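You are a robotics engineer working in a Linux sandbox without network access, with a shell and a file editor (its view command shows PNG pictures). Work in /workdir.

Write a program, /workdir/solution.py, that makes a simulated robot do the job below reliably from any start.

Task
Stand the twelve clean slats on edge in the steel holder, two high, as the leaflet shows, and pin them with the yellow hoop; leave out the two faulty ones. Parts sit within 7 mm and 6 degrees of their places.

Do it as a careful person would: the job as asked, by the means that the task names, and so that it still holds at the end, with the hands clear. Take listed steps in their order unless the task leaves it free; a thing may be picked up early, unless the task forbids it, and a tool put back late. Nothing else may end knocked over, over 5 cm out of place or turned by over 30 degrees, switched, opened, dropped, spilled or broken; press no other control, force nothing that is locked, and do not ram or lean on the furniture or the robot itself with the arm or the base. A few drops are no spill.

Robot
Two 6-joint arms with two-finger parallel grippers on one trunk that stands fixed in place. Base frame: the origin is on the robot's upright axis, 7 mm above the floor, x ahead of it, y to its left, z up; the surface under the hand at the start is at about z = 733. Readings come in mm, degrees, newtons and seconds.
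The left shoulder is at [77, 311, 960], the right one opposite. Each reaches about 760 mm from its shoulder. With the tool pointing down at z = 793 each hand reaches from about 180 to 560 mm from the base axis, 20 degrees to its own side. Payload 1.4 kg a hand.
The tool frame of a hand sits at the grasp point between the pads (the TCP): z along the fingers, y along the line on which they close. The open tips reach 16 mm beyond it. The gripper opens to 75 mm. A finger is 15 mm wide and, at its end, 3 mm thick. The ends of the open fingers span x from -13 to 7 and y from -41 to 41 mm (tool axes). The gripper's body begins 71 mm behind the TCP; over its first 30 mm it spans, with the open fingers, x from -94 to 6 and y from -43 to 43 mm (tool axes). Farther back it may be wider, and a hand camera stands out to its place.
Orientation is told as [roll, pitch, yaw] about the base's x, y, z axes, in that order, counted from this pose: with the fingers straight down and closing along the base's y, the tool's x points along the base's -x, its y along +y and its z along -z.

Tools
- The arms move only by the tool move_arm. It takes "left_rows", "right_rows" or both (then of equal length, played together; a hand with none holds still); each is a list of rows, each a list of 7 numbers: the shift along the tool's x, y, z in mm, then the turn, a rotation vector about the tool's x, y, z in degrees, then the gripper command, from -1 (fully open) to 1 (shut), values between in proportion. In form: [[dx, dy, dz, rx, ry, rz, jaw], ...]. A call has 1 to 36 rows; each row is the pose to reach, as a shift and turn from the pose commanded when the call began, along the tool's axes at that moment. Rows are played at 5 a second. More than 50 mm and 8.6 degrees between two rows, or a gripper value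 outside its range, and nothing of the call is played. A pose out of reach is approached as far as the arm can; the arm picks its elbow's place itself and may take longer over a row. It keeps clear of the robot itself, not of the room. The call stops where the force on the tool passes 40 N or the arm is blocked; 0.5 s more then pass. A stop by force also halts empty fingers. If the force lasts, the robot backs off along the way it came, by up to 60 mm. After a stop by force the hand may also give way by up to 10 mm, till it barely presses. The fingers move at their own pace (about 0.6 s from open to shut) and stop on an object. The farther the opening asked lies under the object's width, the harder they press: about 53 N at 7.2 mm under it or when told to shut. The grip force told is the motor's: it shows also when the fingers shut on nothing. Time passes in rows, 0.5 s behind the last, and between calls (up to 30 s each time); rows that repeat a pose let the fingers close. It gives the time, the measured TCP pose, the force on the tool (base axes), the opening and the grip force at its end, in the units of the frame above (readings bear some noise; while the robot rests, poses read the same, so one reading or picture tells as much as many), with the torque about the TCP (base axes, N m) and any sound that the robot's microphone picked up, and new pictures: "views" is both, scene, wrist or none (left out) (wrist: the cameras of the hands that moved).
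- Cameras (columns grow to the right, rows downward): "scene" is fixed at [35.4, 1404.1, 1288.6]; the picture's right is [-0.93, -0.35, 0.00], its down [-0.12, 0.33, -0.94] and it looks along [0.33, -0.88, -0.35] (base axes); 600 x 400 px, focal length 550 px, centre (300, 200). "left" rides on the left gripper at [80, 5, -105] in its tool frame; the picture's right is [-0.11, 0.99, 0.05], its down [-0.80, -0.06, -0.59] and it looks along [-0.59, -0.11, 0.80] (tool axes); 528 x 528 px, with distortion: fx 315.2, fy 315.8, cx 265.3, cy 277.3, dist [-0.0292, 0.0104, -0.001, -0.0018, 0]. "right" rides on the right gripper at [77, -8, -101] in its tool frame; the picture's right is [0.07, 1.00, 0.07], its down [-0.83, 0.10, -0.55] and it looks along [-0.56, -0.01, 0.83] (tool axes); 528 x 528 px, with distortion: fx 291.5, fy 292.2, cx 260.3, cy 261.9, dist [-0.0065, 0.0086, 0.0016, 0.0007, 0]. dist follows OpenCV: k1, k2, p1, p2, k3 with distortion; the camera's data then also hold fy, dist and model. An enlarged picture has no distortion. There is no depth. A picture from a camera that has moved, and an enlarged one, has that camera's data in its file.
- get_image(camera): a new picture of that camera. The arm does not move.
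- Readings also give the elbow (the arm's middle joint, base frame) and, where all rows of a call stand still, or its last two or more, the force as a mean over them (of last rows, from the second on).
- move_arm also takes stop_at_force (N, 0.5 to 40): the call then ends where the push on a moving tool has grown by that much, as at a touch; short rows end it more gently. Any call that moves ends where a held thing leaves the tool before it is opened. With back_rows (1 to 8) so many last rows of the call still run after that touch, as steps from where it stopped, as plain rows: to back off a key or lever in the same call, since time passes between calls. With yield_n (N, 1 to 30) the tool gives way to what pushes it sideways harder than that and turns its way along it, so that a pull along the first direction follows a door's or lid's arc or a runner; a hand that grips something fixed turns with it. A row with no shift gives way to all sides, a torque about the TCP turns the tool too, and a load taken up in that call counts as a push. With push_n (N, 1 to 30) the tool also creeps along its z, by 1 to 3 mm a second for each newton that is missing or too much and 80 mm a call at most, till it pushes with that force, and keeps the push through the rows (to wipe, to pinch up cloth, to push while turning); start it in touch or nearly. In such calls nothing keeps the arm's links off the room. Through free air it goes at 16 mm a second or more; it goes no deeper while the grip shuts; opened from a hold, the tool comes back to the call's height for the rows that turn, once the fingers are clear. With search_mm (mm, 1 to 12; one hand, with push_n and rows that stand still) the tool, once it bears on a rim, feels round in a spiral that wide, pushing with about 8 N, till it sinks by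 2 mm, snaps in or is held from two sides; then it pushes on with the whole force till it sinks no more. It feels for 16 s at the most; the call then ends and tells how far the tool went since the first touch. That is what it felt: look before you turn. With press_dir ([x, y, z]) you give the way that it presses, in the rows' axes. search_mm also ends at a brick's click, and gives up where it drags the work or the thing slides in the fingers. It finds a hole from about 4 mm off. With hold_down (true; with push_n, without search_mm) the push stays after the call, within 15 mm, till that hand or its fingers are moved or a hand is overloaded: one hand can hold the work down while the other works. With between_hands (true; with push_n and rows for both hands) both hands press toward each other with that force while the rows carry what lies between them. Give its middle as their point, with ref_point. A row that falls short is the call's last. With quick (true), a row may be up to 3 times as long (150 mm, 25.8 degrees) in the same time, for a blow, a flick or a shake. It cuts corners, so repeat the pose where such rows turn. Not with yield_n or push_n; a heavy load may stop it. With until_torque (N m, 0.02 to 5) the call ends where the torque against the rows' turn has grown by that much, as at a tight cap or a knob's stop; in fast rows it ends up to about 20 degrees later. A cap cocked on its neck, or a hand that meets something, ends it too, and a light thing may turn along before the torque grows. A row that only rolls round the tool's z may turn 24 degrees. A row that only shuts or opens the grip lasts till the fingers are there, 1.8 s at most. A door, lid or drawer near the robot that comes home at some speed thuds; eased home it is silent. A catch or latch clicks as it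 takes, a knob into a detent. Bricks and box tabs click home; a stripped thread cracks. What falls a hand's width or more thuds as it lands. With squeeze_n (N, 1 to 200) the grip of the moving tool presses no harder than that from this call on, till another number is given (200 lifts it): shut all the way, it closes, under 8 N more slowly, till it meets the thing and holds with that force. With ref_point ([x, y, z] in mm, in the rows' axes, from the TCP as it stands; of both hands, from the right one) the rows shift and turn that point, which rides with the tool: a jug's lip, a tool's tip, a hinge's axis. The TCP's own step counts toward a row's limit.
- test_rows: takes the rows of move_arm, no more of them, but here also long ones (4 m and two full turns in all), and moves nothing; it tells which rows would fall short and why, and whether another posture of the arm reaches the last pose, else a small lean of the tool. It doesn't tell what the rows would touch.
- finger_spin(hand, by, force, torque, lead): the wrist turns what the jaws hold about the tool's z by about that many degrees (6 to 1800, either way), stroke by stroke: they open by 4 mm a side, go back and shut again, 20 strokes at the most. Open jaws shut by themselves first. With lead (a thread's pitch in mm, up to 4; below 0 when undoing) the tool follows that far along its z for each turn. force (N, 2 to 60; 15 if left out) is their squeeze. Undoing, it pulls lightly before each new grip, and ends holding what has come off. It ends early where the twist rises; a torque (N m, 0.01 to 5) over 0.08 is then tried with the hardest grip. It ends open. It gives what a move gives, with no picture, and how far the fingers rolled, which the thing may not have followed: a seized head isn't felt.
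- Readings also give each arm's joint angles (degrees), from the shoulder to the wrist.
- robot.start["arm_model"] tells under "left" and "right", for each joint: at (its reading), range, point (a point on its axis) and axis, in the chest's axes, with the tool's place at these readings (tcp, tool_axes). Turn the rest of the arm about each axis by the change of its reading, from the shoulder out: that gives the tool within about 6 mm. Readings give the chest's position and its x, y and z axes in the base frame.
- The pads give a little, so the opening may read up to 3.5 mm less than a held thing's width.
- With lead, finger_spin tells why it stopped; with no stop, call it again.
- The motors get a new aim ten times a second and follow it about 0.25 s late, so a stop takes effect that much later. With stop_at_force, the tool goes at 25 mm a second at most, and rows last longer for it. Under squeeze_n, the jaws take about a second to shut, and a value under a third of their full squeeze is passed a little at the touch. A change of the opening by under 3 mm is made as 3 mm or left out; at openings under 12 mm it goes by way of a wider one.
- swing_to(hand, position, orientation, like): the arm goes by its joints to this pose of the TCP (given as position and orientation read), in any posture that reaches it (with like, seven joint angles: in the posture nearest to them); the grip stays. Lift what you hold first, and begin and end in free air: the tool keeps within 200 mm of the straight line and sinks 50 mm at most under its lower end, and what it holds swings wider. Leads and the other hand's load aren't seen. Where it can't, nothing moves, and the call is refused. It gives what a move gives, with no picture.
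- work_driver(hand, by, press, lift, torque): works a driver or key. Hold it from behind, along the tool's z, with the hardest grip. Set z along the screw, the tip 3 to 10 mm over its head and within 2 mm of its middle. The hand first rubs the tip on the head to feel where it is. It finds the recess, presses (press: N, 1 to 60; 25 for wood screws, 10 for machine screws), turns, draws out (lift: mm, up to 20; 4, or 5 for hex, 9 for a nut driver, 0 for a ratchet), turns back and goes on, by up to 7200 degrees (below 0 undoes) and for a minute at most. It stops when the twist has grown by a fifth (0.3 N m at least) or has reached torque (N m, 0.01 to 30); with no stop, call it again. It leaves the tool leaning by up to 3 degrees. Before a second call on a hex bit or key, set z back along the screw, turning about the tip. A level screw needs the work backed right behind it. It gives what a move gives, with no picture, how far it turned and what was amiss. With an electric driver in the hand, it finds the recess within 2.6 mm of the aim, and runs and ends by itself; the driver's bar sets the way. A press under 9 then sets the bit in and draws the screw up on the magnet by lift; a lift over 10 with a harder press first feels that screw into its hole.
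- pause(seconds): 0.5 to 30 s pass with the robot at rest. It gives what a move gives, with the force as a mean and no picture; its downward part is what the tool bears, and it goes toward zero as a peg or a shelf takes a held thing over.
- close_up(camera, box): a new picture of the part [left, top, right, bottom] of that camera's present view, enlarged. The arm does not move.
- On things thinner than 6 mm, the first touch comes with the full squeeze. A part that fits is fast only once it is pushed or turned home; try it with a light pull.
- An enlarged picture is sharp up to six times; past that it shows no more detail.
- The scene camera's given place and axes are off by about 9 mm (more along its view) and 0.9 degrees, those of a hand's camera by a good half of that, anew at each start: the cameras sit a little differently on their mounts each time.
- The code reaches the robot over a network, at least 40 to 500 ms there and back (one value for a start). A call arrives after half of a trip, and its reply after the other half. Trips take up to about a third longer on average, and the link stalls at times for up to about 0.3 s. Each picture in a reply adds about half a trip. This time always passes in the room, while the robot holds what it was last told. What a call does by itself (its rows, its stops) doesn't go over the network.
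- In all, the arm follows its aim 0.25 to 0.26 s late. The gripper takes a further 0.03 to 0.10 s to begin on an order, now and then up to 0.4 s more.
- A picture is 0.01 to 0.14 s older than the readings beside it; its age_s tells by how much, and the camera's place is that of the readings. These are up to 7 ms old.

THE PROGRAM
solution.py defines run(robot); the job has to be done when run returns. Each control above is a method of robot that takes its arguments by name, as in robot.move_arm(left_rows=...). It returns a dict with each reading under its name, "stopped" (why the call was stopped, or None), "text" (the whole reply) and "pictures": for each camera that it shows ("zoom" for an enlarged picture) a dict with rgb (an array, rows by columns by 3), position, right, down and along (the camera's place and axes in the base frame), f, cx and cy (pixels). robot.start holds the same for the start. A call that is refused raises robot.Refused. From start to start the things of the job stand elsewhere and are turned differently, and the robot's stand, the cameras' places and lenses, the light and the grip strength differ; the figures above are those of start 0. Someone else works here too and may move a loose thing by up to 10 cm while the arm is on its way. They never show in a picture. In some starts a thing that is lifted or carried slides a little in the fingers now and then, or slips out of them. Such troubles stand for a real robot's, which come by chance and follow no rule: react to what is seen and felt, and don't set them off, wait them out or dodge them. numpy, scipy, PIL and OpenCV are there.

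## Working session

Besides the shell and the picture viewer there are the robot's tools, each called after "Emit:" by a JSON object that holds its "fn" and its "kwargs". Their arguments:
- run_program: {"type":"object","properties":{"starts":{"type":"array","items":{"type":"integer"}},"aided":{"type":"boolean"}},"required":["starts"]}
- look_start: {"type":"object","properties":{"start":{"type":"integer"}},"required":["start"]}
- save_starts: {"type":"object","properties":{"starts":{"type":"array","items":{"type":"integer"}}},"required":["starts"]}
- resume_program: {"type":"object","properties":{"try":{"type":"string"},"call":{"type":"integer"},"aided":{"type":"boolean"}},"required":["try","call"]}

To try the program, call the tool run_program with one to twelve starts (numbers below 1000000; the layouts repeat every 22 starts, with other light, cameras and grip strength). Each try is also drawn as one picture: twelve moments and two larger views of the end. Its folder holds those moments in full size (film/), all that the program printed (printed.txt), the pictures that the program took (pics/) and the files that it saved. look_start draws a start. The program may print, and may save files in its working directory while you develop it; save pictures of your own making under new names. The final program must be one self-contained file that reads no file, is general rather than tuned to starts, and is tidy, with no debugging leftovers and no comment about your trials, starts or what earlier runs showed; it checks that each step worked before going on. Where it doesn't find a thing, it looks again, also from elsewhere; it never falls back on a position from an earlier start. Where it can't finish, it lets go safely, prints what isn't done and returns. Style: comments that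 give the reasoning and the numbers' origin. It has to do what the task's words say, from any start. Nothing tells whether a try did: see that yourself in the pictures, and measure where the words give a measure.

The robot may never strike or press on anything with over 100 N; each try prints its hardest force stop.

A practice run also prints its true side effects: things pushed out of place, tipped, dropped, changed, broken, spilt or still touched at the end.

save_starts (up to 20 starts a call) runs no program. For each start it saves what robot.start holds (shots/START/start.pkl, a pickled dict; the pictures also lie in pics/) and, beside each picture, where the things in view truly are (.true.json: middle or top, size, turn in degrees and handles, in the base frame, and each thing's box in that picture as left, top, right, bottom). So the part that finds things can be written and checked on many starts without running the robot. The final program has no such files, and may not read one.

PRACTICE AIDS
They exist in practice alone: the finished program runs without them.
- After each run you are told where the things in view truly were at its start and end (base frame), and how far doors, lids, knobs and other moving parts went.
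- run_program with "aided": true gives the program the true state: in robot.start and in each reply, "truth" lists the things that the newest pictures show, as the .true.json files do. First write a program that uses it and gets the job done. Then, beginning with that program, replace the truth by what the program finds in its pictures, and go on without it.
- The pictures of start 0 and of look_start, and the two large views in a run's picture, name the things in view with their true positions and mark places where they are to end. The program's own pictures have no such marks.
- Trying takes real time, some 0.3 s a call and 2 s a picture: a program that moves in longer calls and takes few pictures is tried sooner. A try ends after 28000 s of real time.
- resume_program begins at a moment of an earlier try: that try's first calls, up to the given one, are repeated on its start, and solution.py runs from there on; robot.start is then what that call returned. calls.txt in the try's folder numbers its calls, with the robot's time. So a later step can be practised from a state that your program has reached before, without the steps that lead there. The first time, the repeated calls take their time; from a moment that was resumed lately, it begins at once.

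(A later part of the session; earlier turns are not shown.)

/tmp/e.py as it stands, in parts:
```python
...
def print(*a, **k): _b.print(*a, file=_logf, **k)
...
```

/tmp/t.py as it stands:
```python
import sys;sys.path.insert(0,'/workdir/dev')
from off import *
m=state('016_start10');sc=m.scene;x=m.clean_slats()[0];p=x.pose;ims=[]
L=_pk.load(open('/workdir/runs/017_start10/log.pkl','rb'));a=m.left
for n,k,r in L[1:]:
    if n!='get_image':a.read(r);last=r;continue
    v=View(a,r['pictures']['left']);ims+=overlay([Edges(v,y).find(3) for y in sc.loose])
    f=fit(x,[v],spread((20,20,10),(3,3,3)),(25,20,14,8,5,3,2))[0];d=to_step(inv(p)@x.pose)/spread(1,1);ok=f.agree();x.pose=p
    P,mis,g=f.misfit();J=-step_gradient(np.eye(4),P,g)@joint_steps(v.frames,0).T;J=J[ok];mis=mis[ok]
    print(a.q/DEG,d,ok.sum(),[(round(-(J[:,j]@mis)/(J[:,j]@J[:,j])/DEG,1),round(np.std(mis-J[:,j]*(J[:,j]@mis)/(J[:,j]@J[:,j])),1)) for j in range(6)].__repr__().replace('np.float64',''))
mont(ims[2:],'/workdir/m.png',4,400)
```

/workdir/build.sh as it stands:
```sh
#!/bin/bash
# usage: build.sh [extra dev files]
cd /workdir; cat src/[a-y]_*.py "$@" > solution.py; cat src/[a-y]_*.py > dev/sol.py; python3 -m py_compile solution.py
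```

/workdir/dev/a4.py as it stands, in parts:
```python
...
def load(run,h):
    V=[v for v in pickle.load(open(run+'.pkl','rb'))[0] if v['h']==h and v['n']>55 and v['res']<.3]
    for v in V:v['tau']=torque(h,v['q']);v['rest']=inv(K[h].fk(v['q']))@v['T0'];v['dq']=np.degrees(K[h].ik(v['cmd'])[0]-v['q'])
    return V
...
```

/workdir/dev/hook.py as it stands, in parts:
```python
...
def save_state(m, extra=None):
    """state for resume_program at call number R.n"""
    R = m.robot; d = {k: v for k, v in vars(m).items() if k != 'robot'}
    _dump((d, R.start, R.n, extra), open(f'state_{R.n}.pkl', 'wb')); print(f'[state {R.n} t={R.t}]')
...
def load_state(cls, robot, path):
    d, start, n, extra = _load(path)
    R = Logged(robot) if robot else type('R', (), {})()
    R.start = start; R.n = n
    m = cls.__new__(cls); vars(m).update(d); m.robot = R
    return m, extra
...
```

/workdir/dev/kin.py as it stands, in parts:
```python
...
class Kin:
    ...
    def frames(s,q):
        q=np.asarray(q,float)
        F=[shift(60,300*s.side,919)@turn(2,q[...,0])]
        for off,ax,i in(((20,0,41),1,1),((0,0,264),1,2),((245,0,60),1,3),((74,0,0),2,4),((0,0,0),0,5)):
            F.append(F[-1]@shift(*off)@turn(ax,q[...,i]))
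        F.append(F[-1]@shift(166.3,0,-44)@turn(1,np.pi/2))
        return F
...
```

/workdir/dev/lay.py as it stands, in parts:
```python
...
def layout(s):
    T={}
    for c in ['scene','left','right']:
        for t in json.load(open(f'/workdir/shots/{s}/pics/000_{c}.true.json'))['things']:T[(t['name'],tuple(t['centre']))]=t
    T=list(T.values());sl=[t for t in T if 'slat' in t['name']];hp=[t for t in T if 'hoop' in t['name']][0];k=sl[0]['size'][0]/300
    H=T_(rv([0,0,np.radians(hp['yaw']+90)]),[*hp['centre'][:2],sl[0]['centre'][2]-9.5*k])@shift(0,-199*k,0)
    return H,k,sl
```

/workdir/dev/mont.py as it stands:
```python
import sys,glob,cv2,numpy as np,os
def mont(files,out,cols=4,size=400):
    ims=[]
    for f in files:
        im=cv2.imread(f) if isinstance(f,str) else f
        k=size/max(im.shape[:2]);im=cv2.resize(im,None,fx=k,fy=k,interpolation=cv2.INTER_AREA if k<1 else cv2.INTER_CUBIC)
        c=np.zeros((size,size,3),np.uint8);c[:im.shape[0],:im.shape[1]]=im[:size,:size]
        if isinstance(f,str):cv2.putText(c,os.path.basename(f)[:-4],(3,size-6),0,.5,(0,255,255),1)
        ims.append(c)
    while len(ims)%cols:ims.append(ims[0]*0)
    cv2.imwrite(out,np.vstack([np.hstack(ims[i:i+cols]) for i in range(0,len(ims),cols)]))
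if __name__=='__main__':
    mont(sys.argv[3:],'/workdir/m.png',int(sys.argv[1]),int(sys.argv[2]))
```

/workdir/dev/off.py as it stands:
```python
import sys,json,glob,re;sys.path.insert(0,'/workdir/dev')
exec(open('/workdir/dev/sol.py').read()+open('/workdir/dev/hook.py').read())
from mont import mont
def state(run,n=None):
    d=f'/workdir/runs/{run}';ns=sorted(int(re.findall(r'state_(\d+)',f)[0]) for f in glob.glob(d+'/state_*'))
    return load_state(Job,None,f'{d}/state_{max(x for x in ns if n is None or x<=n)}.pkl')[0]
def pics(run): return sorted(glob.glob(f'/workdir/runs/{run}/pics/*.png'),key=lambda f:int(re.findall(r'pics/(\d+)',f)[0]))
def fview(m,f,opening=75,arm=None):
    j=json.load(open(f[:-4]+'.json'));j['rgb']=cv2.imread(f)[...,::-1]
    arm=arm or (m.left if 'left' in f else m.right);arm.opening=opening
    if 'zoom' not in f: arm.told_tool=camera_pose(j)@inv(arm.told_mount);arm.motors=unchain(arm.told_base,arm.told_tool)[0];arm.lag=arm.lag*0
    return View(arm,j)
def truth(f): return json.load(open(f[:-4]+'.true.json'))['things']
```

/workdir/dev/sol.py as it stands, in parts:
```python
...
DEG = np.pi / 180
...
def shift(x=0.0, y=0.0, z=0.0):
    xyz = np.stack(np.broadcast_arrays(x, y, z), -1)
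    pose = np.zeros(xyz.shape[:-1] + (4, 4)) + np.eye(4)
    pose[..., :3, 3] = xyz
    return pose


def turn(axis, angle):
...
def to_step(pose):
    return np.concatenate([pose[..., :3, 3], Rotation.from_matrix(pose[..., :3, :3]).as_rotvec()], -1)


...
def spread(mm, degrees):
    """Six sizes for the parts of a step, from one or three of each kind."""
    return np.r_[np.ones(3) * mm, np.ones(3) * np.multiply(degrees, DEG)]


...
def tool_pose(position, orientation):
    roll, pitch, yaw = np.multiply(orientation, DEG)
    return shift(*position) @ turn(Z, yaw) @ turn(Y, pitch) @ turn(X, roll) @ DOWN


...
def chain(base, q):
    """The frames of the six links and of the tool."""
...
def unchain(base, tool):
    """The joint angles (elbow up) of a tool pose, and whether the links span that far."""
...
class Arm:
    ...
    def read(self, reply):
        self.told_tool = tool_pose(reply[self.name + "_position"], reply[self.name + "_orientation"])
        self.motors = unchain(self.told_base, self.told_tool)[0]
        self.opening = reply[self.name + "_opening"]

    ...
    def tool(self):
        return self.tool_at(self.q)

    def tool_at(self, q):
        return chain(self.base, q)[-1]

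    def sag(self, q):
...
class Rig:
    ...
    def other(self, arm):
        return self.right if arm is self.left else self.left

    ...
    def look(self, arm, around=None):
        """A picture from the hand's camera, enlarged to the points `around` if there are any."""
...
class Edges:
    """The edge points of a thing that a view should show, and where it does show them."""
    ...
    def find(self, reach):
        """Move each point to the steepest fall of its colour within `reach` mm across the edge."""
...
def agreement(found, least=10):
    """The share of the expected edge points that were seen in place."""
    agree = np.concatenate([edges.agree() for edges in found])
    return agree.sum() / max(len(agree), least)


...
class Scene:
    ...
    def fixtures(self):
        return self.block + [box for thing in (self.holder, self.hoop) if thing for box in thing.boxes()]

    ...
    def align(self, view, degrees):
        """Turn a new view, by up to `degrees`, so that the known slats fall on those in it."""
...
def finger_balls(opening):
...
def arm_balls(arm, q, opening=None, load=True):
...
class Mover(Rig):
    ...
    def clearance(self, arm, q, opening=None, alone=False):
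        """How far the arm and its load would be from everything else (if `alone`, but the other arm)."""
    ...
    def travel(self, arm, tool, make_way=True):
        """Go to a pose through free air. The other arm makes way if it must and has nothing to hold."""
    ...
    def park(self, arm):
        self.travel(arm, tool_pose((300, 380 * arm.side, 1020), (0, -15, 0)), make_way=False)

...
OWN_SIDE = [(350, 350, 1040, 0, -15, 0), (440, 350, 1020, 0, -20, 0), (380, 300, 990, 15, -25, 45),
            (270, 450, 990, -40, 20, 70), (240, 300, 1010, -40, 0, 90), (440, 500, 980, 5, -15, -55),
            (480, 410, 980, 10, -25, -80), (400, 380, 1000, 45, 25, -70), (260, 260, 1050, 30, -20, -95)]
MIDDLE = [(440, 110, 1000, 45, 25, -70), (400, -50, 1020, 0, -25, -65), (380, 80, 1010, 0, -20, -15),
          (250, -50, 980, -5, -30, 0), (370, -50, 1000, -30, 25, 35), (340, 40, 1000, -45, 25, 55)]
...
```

View /workdir/m.png

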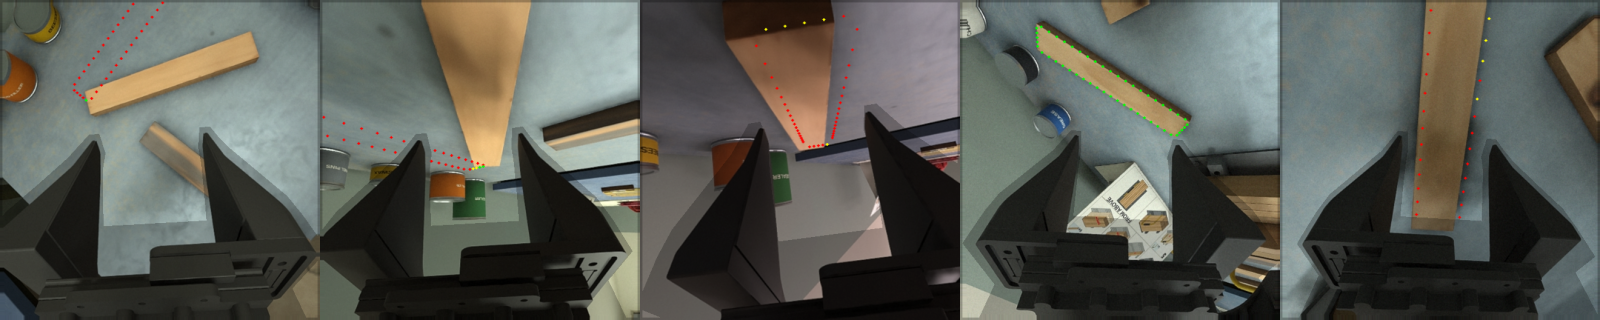

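```bash
cd /workdir/dev; export OMP_NUM_THREADS=1 OPENBLAS_NUM_THREADS=1; sed -i 's/^import sys,json,glob,re;/import sys,json,glob,re,pickle,time;/' off.py; sed -i 's/_pk\./pickle./' /tmp/t.py; python3 /tmp/t.py
```

```text
[ -0.2  67.1 -42.3  44.9  34.6 -57.3] [  2.9 -10.9   3.8  -0.4  -0.7  -0.2] 44 [((0.7), (17.2)), ((0.8), (14.1)), ((1.2), (9.1)), ((2.2), (2.2)), ((1.2), (18.8)), ((6.0), (14.8))]
[ -0.2  67.1 -42.3  44.9  34.6 -57.3] [  2.7 -10.8   3.5  -0.3  -0.6  -0.2] 44 [((0.7), (16.7)), ((0.8), (14.1)), ((1.2), (9.3)), ((2.2), (2.5)), ((1.2), (18.3)), ((5.9), (14.4))]
[ -0.2  67.2 -42.6  45.1  34.7 -57.4] [  2.7 -10.8   3.5  -0.3  -0.6  -0.2] 44 [((0.7), (16.7)), ((0.8), (14.1)), ((1.2), (9.3)), ((2.2), (2.5)), ((1.2), (18.3)), ((5.9), (14.5))]
[ -0.3  66.7 -47.7  52.8  35.1 -57.6] [  2.5 -14.    5.7  -0.2  -0.6  -0.3] 44 [((2.4), (6.1)), ((2.2), (7.3)), ((2.2), (2.8)), ((2.8), (1.1)), ((5.0), (11.8)), ((7.0), (18.4))]
[ -1.3  77.9 -65.8  64.9  35.5 -36.2] [ -3.1 -24.6   8.   -0.5  -0.6  -1.2] 46 [((2.1), (27.5)), ((1.8), (19.3)), ((2.6), (15.8)), ((4.8), (8.3)), ((-0.4), (35.0)), ((8.0), (32.7))]
[  0.4  60.6 -36.   46.3  34.9 -79.5] [ 3.8 -7.   2.8 -0.  -0.4 -0. ] 37 [((1.0), (2.6)), ((1.0), (8.7)), ((1.4), (1.7)), ((1.5), (0.4)), ((1.8), (4.3)), ((3.6), (8.4))]
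[  1.7  53.7 -22.1  27.6  27.7 -50.5] [ 4.3  0.6  1.1 -0.1 -0.2  0.2] 42 [((-0.1), (0.7)), ((0.0), (1.0)), ((-0.0), (0.9)), ((-0.0), (0.8)), ((-0.2), (0.6)), ((-0.0), (0.9))]
[ -4.8  57.9 -25.7  28.2  50.8 -53.4] [ 4.7 -4.3  0.2  0.3 -0.2 -0.1] 38 [((0.6), (1.2)), ((0.5), (3.4)), ((0.6), (1.2)), ((0.9), (0.5)), ((1.0), (2.9)), ((2.7), (3.2))]
[ -3.7  60.2 -48.3  61.2  36.3 -61.8] [  1.3 -12.8   4.4  -0.   -0.4  -0.4] 40 [((1.9), (3.6)), ((2.1), (6.3)), ((2.0), (2.5)), ((2.1), (0.8)), ((3.2), (9.0)), ((5.7), (13.9))]
```

View /workdir/m.png

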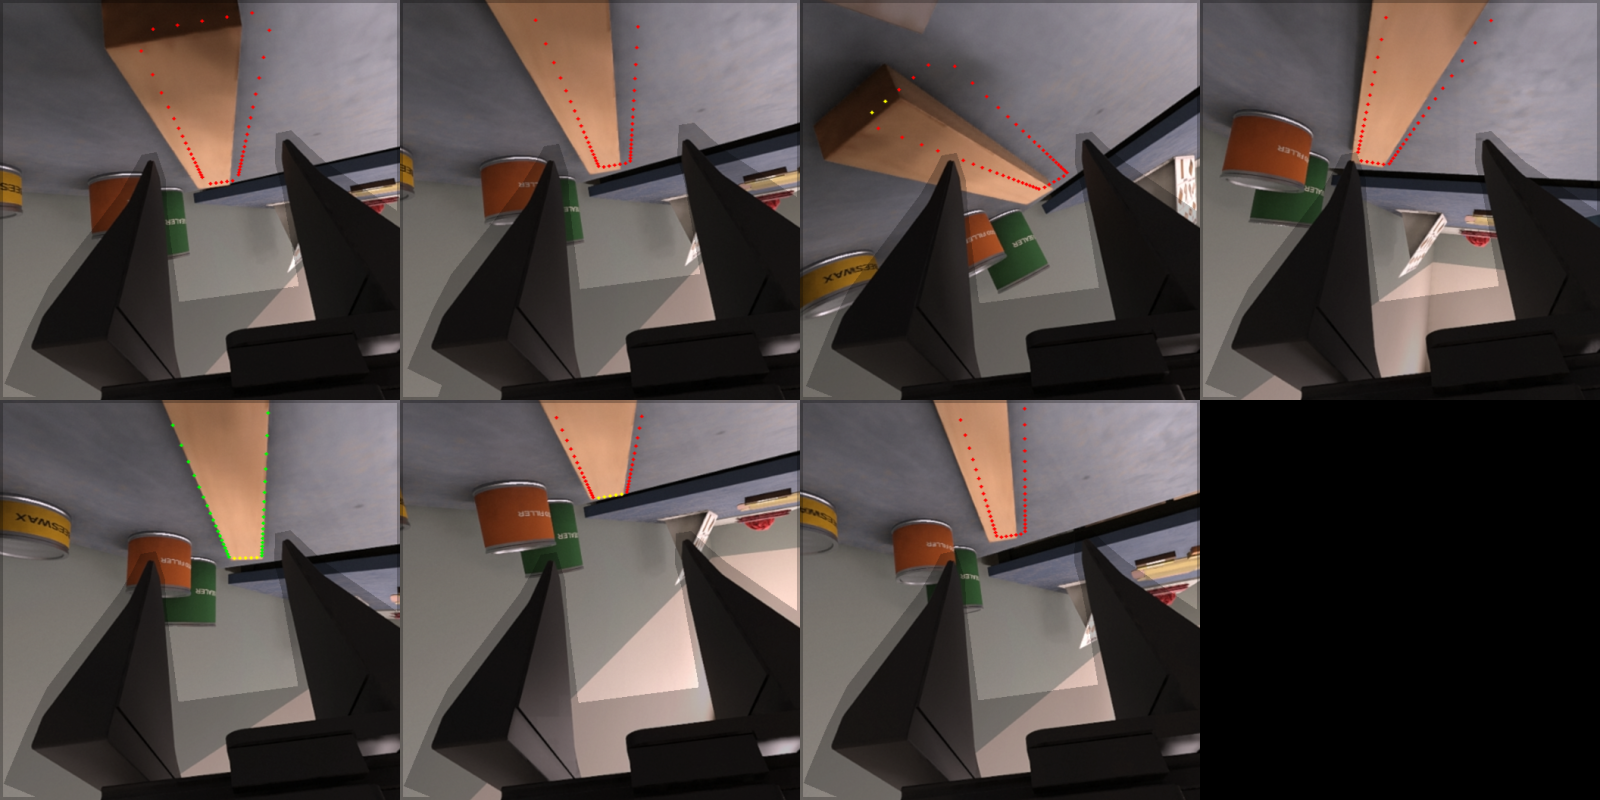

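```bash
cd /workdir/dev; export OMP_NUM_THREADS=1 OPENBLAS_NUM_THREADS=1; cat > /tmp/t.py <<'EOF'
import sys;sys.path.insert(0,'/workdir/dev')
from off import *
m=state('016_start10');sc=m.scene
L=pickle.load(open('/workdir/runs/017_start10/log.pkl','rb'));a=m.left
for n,k,r in L[1:]:
    if n!='get_image':a.read(r);print(a.motors/DEG,r['left_joint angles'],r['left_position'],a.tool[:3,3],r['chest position'],r['chest axes'][0],r['left_wrist_force'],r['left_elbow'],chain(a.told_base,a.motors)[2][:3,3])
print(r.keys())
print(L[1][2]['text'])
EOF
python3 /tmp/t.py
```

```text
[ -0.4  66.1 -42.1  40.1  34.5 -58.2] [0.4, 66.1, 0.0, 47.9, 40.1, 124.4, 58.2] [650.5, 359.3, 802.6] [638.8 362.8 796. ] [-0.2, 0.1, 960.1] [1.0, 0.0, 0.0] [-4.4, 0.0, 0.1] [321.0, 297.8, 1067.2] [ 321.4  298.2 1066.8]
[ -0.4  66.2 -42.3  40.3  34.5 -58.3] [0.4, 66.1, 0.0, 47.9, 40.1, 124.4, 58.2] [650.4, 359.4, 802.5] [638.7 362.9 796. ] [-0.2, 0.1, 960.1] [1.0, 0.0, 0.0] [-6.5, 0.4, 0.4] [321.0, 297.8, 1067.2] [ 321.6  298.2 1066.4]
[ -0.5  65.8 -47.4  47.9  35.  -58.5] [0.4, 65.7, 0.0, 42.7, 47.8, 124.9, 58.4] [644.8, 359.6, 826.6] [632.9 362.9 820.8] [-0.2, 0.1, 960.1] [1.0, 0.0, 0.0] [-11.5, 0.4, -1.6] [321.0, 297.9, 1069.0] [ 320.7  297.8 1068.3]
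[ -1.5  77.  -65.5  60.   35.4 -37.1] [1.5, 76.9, 0.0, 24.6, 60.0, 125.3, 37.1] [628.9, 359.8, 804.9] [617.  363.6 802. ] [-0.2, 0.1, 960.1] [1.0, 0.0, 0.0] [5.0, -0.2, -0.7] [337.0, 293.1, 1019.9] [ 337.1  292.8 1019.5]
[  0.2  59.6 -35.7  41.4  34.8 -80.4] [-0.2, 59.7, 0.0, 54.1, 41.6, 124.8, 80.4] [647.3, 361.0, 832.2] [635.8 363.9 824.8] [-0.2, 0.1, 960.1] [1.0, 0.0, 0.0] [-3.0, -0.7, -0.8] [308.1, 301.1, 1093.0] [ 307.7  300.8 1093.6]
[  1.5  52.8 -21.8  22.7  27.5 -51.4] [-1.5, 52.7, 0.0, 68.3, 22.6, 117.5, 51.3] [648.4, 361.3, 837.5] [637.5 364.2 827.9] [-0.2, 0.1, 960.1] [1.0, 0.0, 0.0] [5.6, -0.4, -1.1] [289.9, 306.0, 1119.8] [ 290.2  305.9 1119.6]
[ -5.   56.9 -25.4  23.3  50.7 -54.3] [5.0, 57.0, 0.0, 64.6, 23.3, 140.7, 54.3] [646.7, 354.9, 843.1] [637.9 359.4 835.3] [-0.2, 0.1, 960.1] [1.0, 0.0, 0.0] [-1.2, 0.9, -0.2] [300.0, 279.0, 1104.1] [ 300.3  278.9 1104.1]
[ -4.   59.3 -48.   56.4  36.1 -62.7] [4.0, 59.2, 0.0, 42.1, 56.3, 126.0, 62.6] [631.5, 326.8, 884.1] [619.8 331.  878.6] [-0.2, 0.1, 960.1] [1.0, 0.0, 0.0] [-11.5, 0.9, -1.5] [306.1, 283.1, 1094.9] [ 306.4  282.9 1094.9]
dict_keys(['stopped', 'text', 'taken', 'truth', 'pictures'])
time: 697.7
left_position: [650.5, 359.3, 802.6]
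left_orientation: [-7.9, -41.5, 69.0]
left_wrist_force: [-4.4, 0.0, 0.1]
left_wrist_torque: [-0.06, 0.05, -0.06]
left_opening: 60.1
left_finger_force: 0.0
left_joint angles: [0.4, 66.1, 0.0, 47.9, 40.1, 124.4, 58.2]
left_elbow: [321.0, 297.8, 1067.2]
right_position: [417.1, -205.5, 869.4]
right_orientation: [25.2, 62.1, -72.0]
right_wrist_force: [3.3, -1.5, -2.4]
right_wrist_torque: [-0.11, -0.01, 0.01]
right_opening: 74.9
right_finger_force: 0.0
right_joint angles: [-12.3, 38.9, 0.0, 113.9, 32.0, 25.2, 72.0]
right_elbow: [242.1, -340.0, 1164.9]
left joints allow a turn about the tool's z of: [30.0, -50.0]
chest position: [-0.2, 0.1, 960.1]
chest axes: [[1.0, 0.0, 0.0], [0.0, 1.0, 0.0], [0.0, 0.0, 1.0]]
```

```bash
cd /workdir; ls runs/016_start10/state_* | head -20 | tr '\n' ' '; cat > dev/r4.py <<'EOF'
def run(robot):
    m,_=load_state(Job,robot,'/workdir/runs/016_start10/state_67.pkl');sc=m.scene;k=sc.scale;R=m.robot
    rng=np.random.default_rng(0);V=[]
    for a in m.arms:
      n=6000;q=np.c_[rng.uniform(-30,40,n)*a.side,rng.uniform(30,85,n),rng.uniform(-64,-10,n),rng.uniform(20,85,n),rng.uniform(-45,45,n),rng.uniform(-100,100,n)]*DEG
      T=a.tool_at(q);C=T@a.mount;hit=C[:,:3,3]+(T@turn(Y,-15*DEG))[:,:3,2]*((C[:,2,3]-750)/-(T@turn(Y,-15*DEG))[:,2,2])[:,None]
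      q=q[(T[:,2,2]<-.6)&(abs(hit[:,0]-470)<110)&(abs(hit[:,1]*a.side-350)<200)&(T[:,2,3]>850)][:300];q=q[m.clearance(a,q,75)>40][:22];q=q[np.argsort(q[:,5])]
      for g in q:
        try:m.travel(a,a.tool_at(g));V.append(m.look(a));V[-1].rgb=V[-1].rgb.astype(np.uint8)
        except Trouble as e:print(e)
      m.park(a)
    save_state(m,V)
EOF
./build.sh dev/hook.py dev/r4.py
```

```text
runs/016_start10/state_117.pkl runs/016_start10/state_142.pkl runs/016_start10/state_168.pkl runs/016_start10/state_202.pkl runs/016_start10/state_234.pkl runs/016_start10/state_259.pkl runs/016_start10/state_285.pkl runs/016_start10/state_318.pkl runs/016_start10/state_352.pkl runs/016_start10/state_378.pkl runs/016_start10/state_67.pkl runs/016_start10/state_92.pkl 
```

Emit:
{"fn": "resume_program", "kwargs": {"try": "016_start10", "call": 67}}

```text
start 10: the program ran to its end; ended at 245 s after 90 calls; force stops 0; side effects: none; picture: runs/018_start10/film.png
truly, at the start (base frame, mm): clean slat middle [416.0, 148.0, 740.0], turned 1.0 degrees; clean slat middle [463.0, 250.0, 740.0], turned -2.0 degrees; clean slat middle [410.0, 392.0, 740.0], turned 5.0 degrees; clean slat middle [435.0, 480.0, 740.0], turned 6.0 degrees; clean slat middle [464.0, 602.0, 740.0], turned 162.0 degrees; clean slat middle [440.0, -174.0, 740.0], turned 0.0 degrees; clean slat middle [374.0, -258.0, 740.0], turned -3.0 degrees; clean slat middle [368.0, -331.0, 740.0], turned -4.0 degrees; clean slat middle [374.0, -492.0, 740.0], turned 0.0 degrees; clean slat middle [426.0, -613.0, 740.0], turned -178.0 degrees; clean slat middle [697.0, 458.0, 740.0], turned 63.0 degrees; clean slat middle [645.0, -233.0, 740.0], turned -87.0 degrees; yellow keeper hoop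 middle [429.0, 90.0, 816.0], turned -92.0 degrees; blue-grey slat middle [434.0, 315.0, 740.0], turned -2.0 degrees; knot-ridden slat middle [420.0, -420.0, 740.0], turned 3.0 degrees
truly, at the end (base frame, mm): clean slat middle [416.0, 148.0, 740.0], turned 1.0 degrees; clean slat middle [463.0, 250.0, 740.0], turned -2.0 degrees; clean slat middle [410.0, 392.0, 740.0], turned 5.0 degrees; clean slat middle [435.0, 480.0, 740.0], turned 6.0 degrees; clean slat middle [464.0, 602.0, 740.0], turned 162.0 degrees; clean slat middle [440.0, -174.0, 740.0], turned 0.0 degrees; clean slat middle [374.0, -258.0, 740.0], turned -3.0 degrees; clean slat middle [368.0, -331.0, 740.0], turned -4.0 degrees; clean slat middle [374.0, -492.0, 740.0], turned 0.0 degrees; clean slat middle [426.0, -613.0, 740.0], turned -178.0 degrees; clean slat middle [697.0, 458.0, 740.0], turned 63.0 degrees; clean slat middle [645.0, -233.0, 740.0], turned -87.0 degrees; yellow keeper hoop middle [429.0, 90.0, 816.0], turned -92.0 degrees; knot-ridden slat middle [420.0, -420.0, 740.0], turned 3.0 degrees; blue-grey slat middle [434.0, 315.0, 740.0], turned -2.0 degrees
[state 157 t=245.4]
```

```bash
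cd /workdir/dev; export OMP_NUM_THREADS=1 OPENBLAS_NUM_THREADS=1; cat > /tmp/t.py <<'EOF'
import sys;sys.path.insert(0,'/workdir/dev')
from off import *
m,V=load_state(Job,None,'/workdir/runs/018_start10/state_157.pkl');sc=m.scene;rows=[]
for v in V:
    v.rgb=v.rgb.astype(np.float32);p=v.pose;sc.align(v,6);f=[Edges(v,s,sc.fixtures()).find(3) for s in sc.loose]
    W=shift(*v.frames[3][:3,3])@turn(Z,v.angles[0]);d=to_step(inv(W)@v.pose@inv(p)@W)/spread(1,1)
    rows.append(np.r_[v.arm.side,v.angles/DEG,v.angles[1:4].sum()/DEG,d,agreement(f)*100])
rows=np.array(rows);print(rows[np.lexsort((rows[:,3],rows[:,0]))])
EOF
python3 /tmp/t.py
```

```text
[[ -1.   27.4  64.4 -51.6  78.8 -17.9 -13.5  91.6   1.    1.3   0.2  -0.   -0.2   0.1  99.1]
 [ -1.   -5.7  44.3 -49.7  84.6 -11.2  -7.8  79.2   0.6   0.2   0.2  -0.    0.   -0.   99.5]
 [ -1.  -15.7  59.1 -43.8  60.1   3.5 -48.6  75.3   0.4  -0.    0.2   0.   -0.1  -0.   95.5]
 [ -1.   -2.6  55.6 -40.4  74.9   7.8 -80.5  90.1   0.6   0.1   0.1   0.   -0.   -0.   99.4]
 [ -1.  -12.9  39.7 -39.9  81.6 -10.8  42.4  81.4   0.7   0.    0.1  -0.1   0.1  -0.1  98.8]
 [ -1.   -3.1  54.7 -39.8  67.1  17.5 -42.9  82.1   0.2   0.3  -0.4   0.   -0.   -0.   96.4]
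 [ -1.    1.6  54.9 -39.   67.3  12.5  18.1  83.1   1.    0.5  -0.1  -0.    0.1  -0.   99. ]
 [ -1.   17.4  53.7 -38.4  67.4   3.4 -33.8  82.7   0.2   1.3  -0.1   0.1  -0.    0.1  99.3]
 [ -1.    5.3  54.8 -37.3  57.6   1.9  21.4  75.1   0.8   0.2  -0.    0.    0.1  -0.  100. ]
 [ -1.  -13.7  40.5 -35.8  77.9  23.1  42.8  82.6   0.6   0.2   0.1  -0.    0.1   0.   99.5]
 [ -1.   23.7  37.5 -34.7  81.9 -15.8 -78.9  84.7  -0.2   0.9   0.1  -0.1  -0.1  -0.   97.9]
 [ -1.   21.5  54.5 -34.4  74.9 -43.6   8.7  95.    0.8   0.2   0.3  -0.   -0.2  -0.   98.7]
 [ -1.  -11.3  52.1 -33.   83.8  26.3  33.1 102.8   0.8   0.6   0.4  -0.    0.    0.   99.4]
 [ -1.  -29.3  47.4 -29.9  71.7  35.6 -77.7  89.3   0.2  -0.6  -0.1   0.1   0.   -0.1  97.1]
 [ -1.  -15.7  39.8 -26.6  59.6   2.7 -31.6  72.9   0.2   0.   -0.1  -0.   -0.   -0.1  99.3]
 [ -1.   -1.3  42.4 -23.5  67.1 -11.8 -54.7  85.9   0.3  -1.6  -0.5   0.2  -0.   -0.   94. ]
 [ -1.  -32.   37.3 -21.2  69.3  -9.3  22.   85.4   0.    0.8  -0.2  -0.1   0.    0.   98.3]
 [ -1.   -7.   41.  -16.8  60.9 -21.1  41.6  85.    0.7   0.4  -0.3  -0.1   0.   -0.   98.8]
 [ -1.  -23.   43.5 -13.8  69.4  18.2  -4.8  99.1   0.3   0.2  -0.1  -0.    0.    0.   99. ]
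 [ -1.    9.   35.6 -13.5  67.5  20.  -78.5  89.7   0.3  -0.1  -0.2   0.    0.   -0.1  92.3]
 [ -1.    4.2  34.1 -12.3  55.6  -7.9 -24.6  77.4   0.1   0.2   0.2   0.   -0.   -0.1  99.4]
 [ -1.  -39.   33.9 -12.2  58.1  25.8  78.3  79.8  -0.1   0.   -0.2   0.   -0.    0.   98.8]
 [  1.   -1.3  69.5 -64.5  74.2  -2.8  -5.7  79.3 -12.   10.9  -4.8  -0.1   0.8   1.1 100. ]
 [  1.   38.5  55.5 -55.6  74.2 -18.2 -38.5  74.   -1.3   7.3  -0.8   0.2   0.6   0.4 100. ]
 [  1.  -19.7  58.3 -34.9  66.   42.6  11.9  89.4  -3.1   1.6  -0.9  -0.    0.3   0.3 100. ]
 [  1.    7.3  51.8 -33.9  73.8 -41.8  83.4  91.7  -3.4   1.3  -0.2  -0.1   0.    0.2  97. ]
 [  1.   19.8  50.2 -33.5  78.1  20.1 -16.8  94.8  -1.5   2.   -0.6  -0.    0.2   0.   98.8]
 [  1.  -11.2  42.1 -32.8  77.1  -9.6  73.9  86.5  -2.2   0.1  -0.1  -0.1  -0.    0.1  99. ]
 [  1.   34.   52.5 -31.4  65.7  -6.8 -49.1  86.8   0.9   1.2   0.2  -0.1   0.2  -0.  100. ]
 [  1.   -5.2  43.7 -25.5  56.9   1.8 -35.   75.2  -0.2  -0.2  -0.1  -0.    0.1  -0.1 100. ]
 [  1.   19.5  40.2 -24.6  76.1 -38.9   1.6  91.7  -0.8  -0.   -0.4  -0.1   0.   -0.  100. ]
 [  1.  -16.6  42.  -23.   79.1   4.6  65.4  98.1  -0.8  -0.1   0.1  -0.1  -0.1  -0.  100. ]
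 [  1.    5.8  34.1 -22.8  64.6  -1.4 -20.   75.9   0.6  -0.2  -0.4   0.1   0.2   0.  100. ]
 [  1.   16.9  37.  -19.9  57.8   9.9  40.3  74.8  -0.1  -0.2  -0.4  -0.    0.   -0.  100. ]
 [  1.   -2.4  40.3 -19.2  71.3  33.2 -73.6  92.4   0.3   0.8   0.4  -0.    0.1   0.   99.3]
 [  1.   10.6  41.3 -19.   73.4  -5.9  36.   95.8   0.4  -1.2  -0.8   0.    0.1  -0.1  99.3]
 [  1.    2.1  35.8 -17.9  72.8 -25.9  13.4  90.7  -0.6  -0.8  -0.3  -0.1  -0.2  -0.1  98.3]
 [  1.   16.7  40.9 -16.4  53.1  -2.6  60.4  77.6  -1.1  -0.4  -0.8  -0.1  -0.1   0.   99.2]
 [  1.   36.7  44.9 -16.2  52.   -5.6 -56.2  80.6   0.6   1.5  -0.1  -0.2   0.5   0.  100. ]
 [  1.    8.7  39.5 -15.1  54.6 -28.8  19.1  79.   -0.8  -0.6  -0.2  -0.   -0.1  -0.   98.6]
 [  1.  -11.   51.1 -14.9  48.6  40.9  49.9  84.8  -1.2   0.2   0.8  -0.1   0.   -0.   99. ]
 [  1.  -14.3  49.7 -14.2  44.5  42.7  23.   80.   -0.4   0.    0.7  -0.    0.   -0.   98.9]
 [  1.   -2.   44.4 -13.7  70.2 -15.2  17.4 100.8  -1.7  -0.6   0.8  -0.   -0.1  -0.   96.8]
 [  1.    8.1  32.9 -12.9  66.8  -7.   21.9  86.8  -0.1  -0.1  -0.6  -0.1  -0.   -0.1 100. ]]
```

```bash
cd /workdir/dev; export OMP_NUM_THREADS=1 OPENBLAS_NUM_THREADS=1; cat >> off.py <<'EOF'
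def frame(sc,s):
    "scene -> truth"
    from lay import layout
    H,k,T=layout(s);A=np.array([x.middle for x in sc.loose]);B=np.array([min(T,key=lambda t:norm(t['centre']-a))['centre'] for a in A])
    a,b=A-A.mean(0),B-B.mean(0);th=np.arctan2((a[:,0]*b[:,1]-a[:,1]*b[:,0]).sum(),(a*b).sum())
    return shift(*B.mean(0))@turn(Z,th)@shift(*-A.mean(0))
EOF
cat > /tmp/t.py <<'EOF'
import sys;sys.path.insert(0,'/workdir/dev')
from off import *
m,V=load_state(Job,None,'/workdir/runs/018_start10/state_157.pkl');sc=m.scene;rows=[];F=frame(sc,10)
print(to_step(F)/spread(1,1))
for a in m.arms:print(a.errors[0]/DEG,a.errors[1:]/spread(1,1),to_step(inv(a.told_base)@F@a.base)/spread(1,1))
P=[f for f in pics('016_start10')[3:40] if 'scene' not in f][:30]
V+=[fview(m,f) for f in P if 'left' in f];D=[]
for v in V:
    v.rgb=v.rgb.astype(np.float32);sc.align(v,6);a=v.arm
    T=F@v.pose@inv(a.mount);mot=v.angles-a.sag(v.angles);q=unchain(a.told_base,T)[0]
    rows.append(np.r_[a.side,mot/DEG,(q-v.angles)/DEG,(T-chain(a.told_base,mot)[-1])[:3,3]])
rows=np.array(rows);rows=rows[np.lexsort((rows[:,3],rows[:,0]))];print(rows[:22:3]);print(rows[22:])
EOF
python3 /tmp/t.py
```

```text
[10.2  0.2 -1.7  0.   0.  -0.1]
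[ 0.1  0.5 -0.5  4.5  0.4  0.9] [[ 7.5 -0.5 -2.4  0.3 -0.9  0. ]
 [-4.8 -2.2 10.  -0.3 -0.5 -0.2]] [18.2 -0.4 -4.1  0.3 -0.9 -0.1]
[ 0.2  0.4  0.2 -0.1  0.1 -4.6] [[ -7.5   0.5   2.9   0.   -0.9   0. ]
 [ -2.6   2.7 -11.3  -0.4  -0.1  -0.2]] [ 2.2  0.5  1.2  0.  -0.9 -0.1]
[[ -1.   27.4  63.9 -51.8  78.6 -18.1 -13.5   0.4   1.2  -3.4   1.7  -0.4  -4.5   2.9   0.8   1.2]
 [ -1.   -2.6  55.1 -40.6  74.8   7.9 -80.5   0.2   0.1  -1.4   0.8   0.2  -4.4   3.5   1.8   0.7]
 [ -1.    1.6  54.4 -39.3  67.   12.7  18.1   0.2   0.4  -2.    1.1   0.1  -4.5  -0.8  -1.8  -0.6]
 [ -1.  -13.7  40.1 -36.1  77.7  23.3  42.8   0.2   0.3  -1.6   1.    0.3  -4.5  -2.6  -0.5  -0.4]
 [ -1.  -11.3  51.6 -33.2  84.   26.6  33.1   0.2   0.2  -1.6   1.    0.2  -4.5  -0.7  -0.9   0.3]
 [ -1.   -1.3  41.9 -23.8  66.9 -12.  -54.7   0.1  -0.2  -0.9   0.5   0.3  -4.6   2.7  -0.    1. ]
 [ -1.  -23.   43.1 -14.   69.5  18.4  -4.8   0.3  -0.2  -0.8   0.5   0.4  -4.4   0.6  -1.1  -0.4]
 [ -1.  -39.   33.5 -12.4  57.8  26.1  78.3   0.1  -0.3  -0.2   0.2   0.8  -4.5  -3.3   4.3  -1.1]]
[[   1.    -1.3   69.   -64.7   73.9   -2.8   -5.7    1.1    6.2  -11.8   10.     0.5    1.1  -17.    12.9   -8. ]
 [   1.    38.5   55.   -55.8   73.9  -18.4  -38.5   -0.4   10.5  -20.6   14.1    0.3    0.1   -5.1   -6.3   -6.9]
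 [   1.   -44.3   43.1  -54.8   73.4   -9.6   17.5    1.     6.9  -12.3    9.8    0.8    2.     2.8   14.7  -12.3]
 [   1.   -19.7   57.8  -35.1   65.8   43.    11.9    0.7    4.7   -8.9    7.7    0.9    1.6    0.9    8.3    0.2]
 [   1.     7.3   51.3  -34.1   73.6  -42.1   83.4   -0.2    4.2   -8.1    7.1    0.3    0.4   -2.6   -0.5   -2.6]
 [   1.    19.8   49.7  -33.7   78.    20.3  -16.8   -0.6    5.1   -9.5    8.5    0.2    0.3   -1.6   -4.7    2.3]
 [   1.   -11.2   41.7  -33.    76.9   -9.7   73.9    0.2    4.5   -8.1    7.1    0.8    1.2   -2.4    5.2   -2.9]
 [   1.    34.    52.   -31.6   65.5   -6.9  -49.1   -1.1    4.7   -9.2    8.2   -0.1   -0.1    1.    -9.7   -0.9]
 [   1.    27.1   30.3  -25.8   77.1  -14.    80.6   -0.9    3.5   -5.9    5.5    0.1   -0.2   -0.5   -6.9   -3.5]
 [   1.    -5.2   43.3  -25.7   56.6    1.8  -35.    -0.     4.8   -8.8    7.6    0.5    1.2   -2.4    2.2   -5. ]
 [   1.    19.5   39.8  -24.8   75.9  -39.2    1.6   -0.9    3.7   -6.8    5.9    0.2   -0.1    1.5   -4.8    0.4]
 [   1.   -16.6   41.5  -23.2   79.3    4.7   65.4    0.4    4.3   -7.6    6.9    0.8    1.3    2.2    5.     1.4]
 [   1.     5.8   33.7  -23.    64.3   -1.4  -20.    -0.4    4.6   -7.6    6.8    0.6    0.6   -2.5   -0.7   -4.3]
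 [   1.    18.5   29.6  -22.8   75.7  -25.8   94.4   -0.7    3.7   -5.9    5.3    0.4   -0.1   -0.9   -4.    -4.8]
 [   1.   -46.2   36.9  -22.4   69.6   48.7   33.7    1.3    3.8   -5.8    4.8    1.3    2.8   10.1    7.    -0.9]
 [   1.    16.9   36.5  -20.2   57.5   10.1   40.3   -0.8    4.    -6.9    6.6    0.5    0.2   -0.5   -5.6   -4.4]
 [   1.    -2.4   39.9  -19.4   71.1   33.5  -73.6    0.1    4.6   -8.2    7.3    0.6    1.    -0.5    1.5    0.4]
 [   1.    10.6   40.9  -19.2   73.4   -6.    36.    -0.7    4.3   -7.6    6.8    0.4    0.4    1.    -2.8    1.6]
 [   1.     2.1   35.4  -18.1   72.6  -26.2   13.4   -0.4    3.9   -6.7    5.9    0.5    0.6    0.3    0.1   -0.1]
 [   1.    16.7   40.5  -16.6   52.8   -2.6   60.4   -0.7    3.6   -6.4    6.2    0.4    0.3   -1.4   -5.1   -5. ]
 [   1.    36.7   44.4  -16.5   51.7   -5.7  -56.2   -1.1    3.5   -6.4    6.9   -0.1   -0.2    0.1  -11.    -3.8]
 [   1.     8.7   39.1  -15.3   54.3  -29.1   19.1   -0.5    3.7   -6.7    6.2    0.5    0.5   -0.5   -1.8   -3.4]
 [   1.   -11.    50.6  -15.1   48.3   41.2   49.9    0.3    3.7   -7.2    6.7    0.8    1.6    3.8    3.2   -0.8]
 [   1.   -14.3   49.2  -14.4   44.2   43.    23.     0.4    3.8   -7.4    6.8    0.8    1.7    3.6    4.4   -0.2]
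 [   1.    -2.    43.9  -13.9   70.3  -15.4   17.4   -0.1    3.6   -6.9    6.8    0.6    0.8    0.8    2.     4. ]
 [   1.     7.9   15.9  -13.9   66.8   -2.7    7.4   -0.4    3.8   -5.4    5.2    0.8    0.5   -1.8   -0.    -4.1]
 [   1.     8.1   32.5  -13.1   66.6   -7.1   21.9   -0.5    3.8   -6.3    5.9    0.4    0.5   -1.1   -1.8   -0.3]
 [   1.   -34.8   16.5  -11.3   61.6    5.7  -20.     0.7    3.5   -4.5    4.8    0.8    2.1    1.6    9.3   -7.6]
 [   1.   -32.8   23.7   -5.6   44.3  -32.7  -82.5    0.7    3.8   -5.6    6.5    0.7    2.5    5.4    6.3  -12.9]
 [   1.    -8.7   13.1   -2.5   76.3   28.4  -56.2    0.3    3.7   -4.8    4.7    0.7    1.2   -0.8    3.8    0.4]
 [   1.   -66.1   14.6   -2.    54.2   23.7  -62.3    2.     2.1   -1.7    3.2    0.7    3.3   11.    17.1  -12.1]
 [   1.     9.2    1.8   -1.9   74.9   -2.5    9.    -0.6    3.3   -3.5    3.9    0.7    0.4   -2.4   -0.9   -3.2]
 [   1.    62.7   11.    14.4   78.9  -42.    -9.5   -2.9    1.1   -1.2    2.    -1.    -2.3    9.8  -11.9    2.9]
 [   1.   -12.5  -40.4   29.8   66.3  -13.1   73.4    0.5    2.9   -0.4    1.2    0.7    1.5    0.5    4.4  -11.3]
 [   1.    -9.7   -9.    39.3   22.9   37.5   83.9    0.4    3.7   -2.8    2.5    0.6    1.5    4.9    2.2   -9. ]
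 [   1.   -26.8  -10.6   42.     8.4  -24.5 -104.1    1.     3.7   -2.8    3.4   -0.1    2.5    6.8    3.9  -19.1]
 [   1.    31.5  -55.2   48.8   59.5  -20.2  -64.6   -5.7    2.1    0.5   -1.1    3.6   -4.2    2.8   -6.9  -11. ]]
```

```bash
cd /workdir/dev; export OMP_NUM_THREADS=1 OPENBLAS_NUM_THREADS=1; cat > /tmp/t.py <<'EOF'
import sys;sys.path.insert(0,'/workdir/dev')
from off import *
m=state('016_start10');D=pickle.load(open('/workdir/runs/017_start10/coll.pkl','rb'))
for p in OWN_SIDE+MIDDLE:print(p,unchain(m.left.told_base,tool_pose(p[:3],p[3:]))[0]/DEG)
for a in m.arms:a.opening=75
nf=len(finger_balls(75));lab=['up']*7+['fore']*6+['w0','w1']+['fing']*nf+['body']*20+['mot']*3+['stalk']*4+['cam']
import collections
E={a.name:a.errors for a in m.arms}
for mode in('told','true'):
  res=collections.defaultdict(list);none=0
  for a in m.arms:a.errors=E[a.name]*(mode=='true')
  for st,mo,cm,qs,t in D:
    S=m.left if st=='left' else m.right;M=m.other(S)
    g=re.search(r'\(row (\d+): the arm would meet the other arm; short by ([\d.]+)',t)
    if not g:none+=1;continue
    i=int(g[1])-1;T=chain(M.told_base,qs)[-1][:,:3,3];j=np.argmin(abs(norm(T[:i+1]-T[i],axis=1)-float(g[2])))
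    A=arm_balls(M,qs[j]+M.errors[0]);B=arm_balls(S,mo+S.errors[0]);G=norm(A[:,None,:3]-B[:,:3],axis=-1)-A[:,3:]-B[:,3];u,v=np.unravel_index(G.argmin(),G.shape)
    res[tuple(sorted((lab[u],lab[v])))].append(G.min())
  print(mode,'none',none)
  for k,v in sorted(res.items()):print(k,len(v),np.percentile(v,[0,25,50,75,100]))
print(collections.Counter(re.sub(r'[-\d.,]+','',t)[:110].replace('  ','') for *_,t in D).most_common(8))
EOF
python3 /tmp/t.py
```

```text
(350, 350, 1040, 0, -15, 0) [ 9.8  2.1 -2.1 75.2 -2.5  9.5]
(440, 350, 1020, 0, -20, 0) [  7.8  16.5 -13.7  67.3  -2.7   7.3]
(380, 300, 990, 15, -25, 45) [ -8.6  13.   -1.8  76.5  28.8 -56.4]
(270, 450, 990, -40, 20, 70) [ 62.5  11.2  14.6  78.  -42.2  -9.5]
(240, 300, 1010, -40, 0, 90) [ 31.  -54.7  48.8  60.2 -19.4 -65.2]
(440, 500, 980, 5, -15, -55) [ 27.6  31.2 -26.3  78.  -14.1  81. ]
(480, 410, 980, 10, -25, -80) [ 19.1  29.5 -22.7  76.5 -26.   95.3]
(400, 380, 1000, 45, 25, -70) [-9.7 -9.  39.5 23.4 37.6 83.4]
(260, 260, 1050, 30, -20, -95) [-11.9 -40.4  30.5  66.7 -13.5  73.6]
(440, 110, 1000, 45, 25, -70) [-46.3  37.7 -22.3  73.7  50.1  34.6]
(400, -50, 1020, 0, -25, -65) [-44.6  42.9 -53.5  76.9  -8.5  18.6]
(380, 80, 1010, 0, -20, -15) [-35.3  17.8 -13.2  66.5   6.8 -19.2]
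(250, -50, 980, -5, -30, 0) [-66.6  15.5  -2.1  58.7  25.  -61.3]
(370, -50, 1000, -30, 25, 35) [-33.   24.9  -6.8  49.3 -31.8 -81.3]
(340, 40, 1000, -45, 25, 55) [ -26.9  -10.6   42.9   12.   -23.3 -102.3]
told none 115
('body', 'fing') 14 [-14.2 -10.4  -5.6  -2.8  -1.2]
('body', 'fore') 1 [21.1 21.1 21.1 21.1 21.1]
('body', 'w1') 8 [-9.2 -5.7 -1.4  3.7  8.6]
('cam', 'fing') 7 [-19.1  -8.5   2.9  27.   36.3]
('cam', 'fore') 7 [-4.9  0.6  3.2  7.  11.2]
('cam', 'mot') 3 [-24.2 -15.8  -7.4  -0.3   6.8]
('cam', 'w0') 1 [-4.3 -4.3 -4.3 -4.3 -4.3]
('cam', 'w1') 4 [-24.2 -19.5 -15.8 -12.8 -10.2]
('fing', 'fing') 18 [-13.7  -9.4  -6.8  -4.3   2.9]
('fing', 'fore') 45 [ 3.6 15.4 19.9 23.2 44.8]
('fing', 'mot') 25 [-4.1  4.   8.2 13.1 27.2]
('fing', 'stalk') 8 [-12.   -6.5  -4.4   0.4   9.7]
('fing', 'w0') 18 [-3.1  4.7 10.7 20.2 23.3]
('fing', 'w1') 135 [-14.3  -3.6  -0.2   4.   16.5]
('fore', 'w1') 4 [-1.3 -1.   8.3 18.6 22. ]
('mot', 'w1') 1 [-5.4 -5.4 -5.4 -5.4 -5.4]
('w1', 'w1') 6 [-6.4 -5.1 -3.5 -2.5  9.7]
true none 115
('body', 'cam') 1 [-8. -8. -8. -8. -8.]
('body', 'fing') 11 [-9.9 -8.9 -4.4 -2.6  2.4]
('body', 'fore') 2 [ 8.2 10.7 13.1 15.6 18. ]
('body', 'w1') 12 [-11.3   2.3   7.   12.1  15.6]
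('cam', 'fing') 5 [-18.4 -16.1 -12.7  -3.6  16.7]
('cam', 'fore') 4 [12.5 13.2 15.8 20.9 29.2]
('cam', 'mot') 1 [-12.6 -12.6 -12.6 -12.6 -12.6]
('cam', 'stalk') 1 [-4.9 -4.9 -4.9 -4.9 -4.9]
('cam', 'w1') 3 [-10.3  -8.5  -6.7  -5.4  -4. ]
('fing', 'fing') 18 [-12.5  -9.1  -3.   -0.8   9.5]
('fing', 'fore') 49 [-2.3 15.  21.3 26.4 38.8]
('fing', 'mot') 26 [-11.2   5.   11.   15.2  24.4]
('fing', 'stalk') 9 [-10.3  -6.2   2.3   5.   20.2]
('fing', 'w0') 22 [-11.    7.5  12.1  14.7  19.6]
('fing', 'w1') 122 [-17.   -4.2   1.6   7.4  23.9]
('fore', 'w1') 8 [-4.5  2.4 21.3 26.1 42.8]
('w0', 'w1') 1 [18.7 18.7 18.7 18.7 18.7]
('w1', 'w1') 10 [-14.4  -6.3  -3.1  -1.    4.5]
[('every row is in reach', 115), ('left hand would fall short: row(row : the arm would meet the other arm; short bymm anddegrees; n', 17), ('right hand would fall short: row(row : the arm would meet the other arm; short bymm anddegrees; no', 17), ('right hand would fall short: row(row : the arm would meet the other arm; short bymm anddegrees; no c', 17), ('left hand would fall short: row (row : the arm would meet the other arm; short bymm anddegrees; no', 16), ('left hand would fall short: row(row : the arm would meet the other arm; short bymm anddegrees; no ', 15), ('right hand would fall short: row (row : the arm would meet the other arm; short bymm anddegrees; n', 15), ('left hand would fall short: row (row : the arm would meet the other arm; short bymm anddegrees; no cle', 14)]
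```

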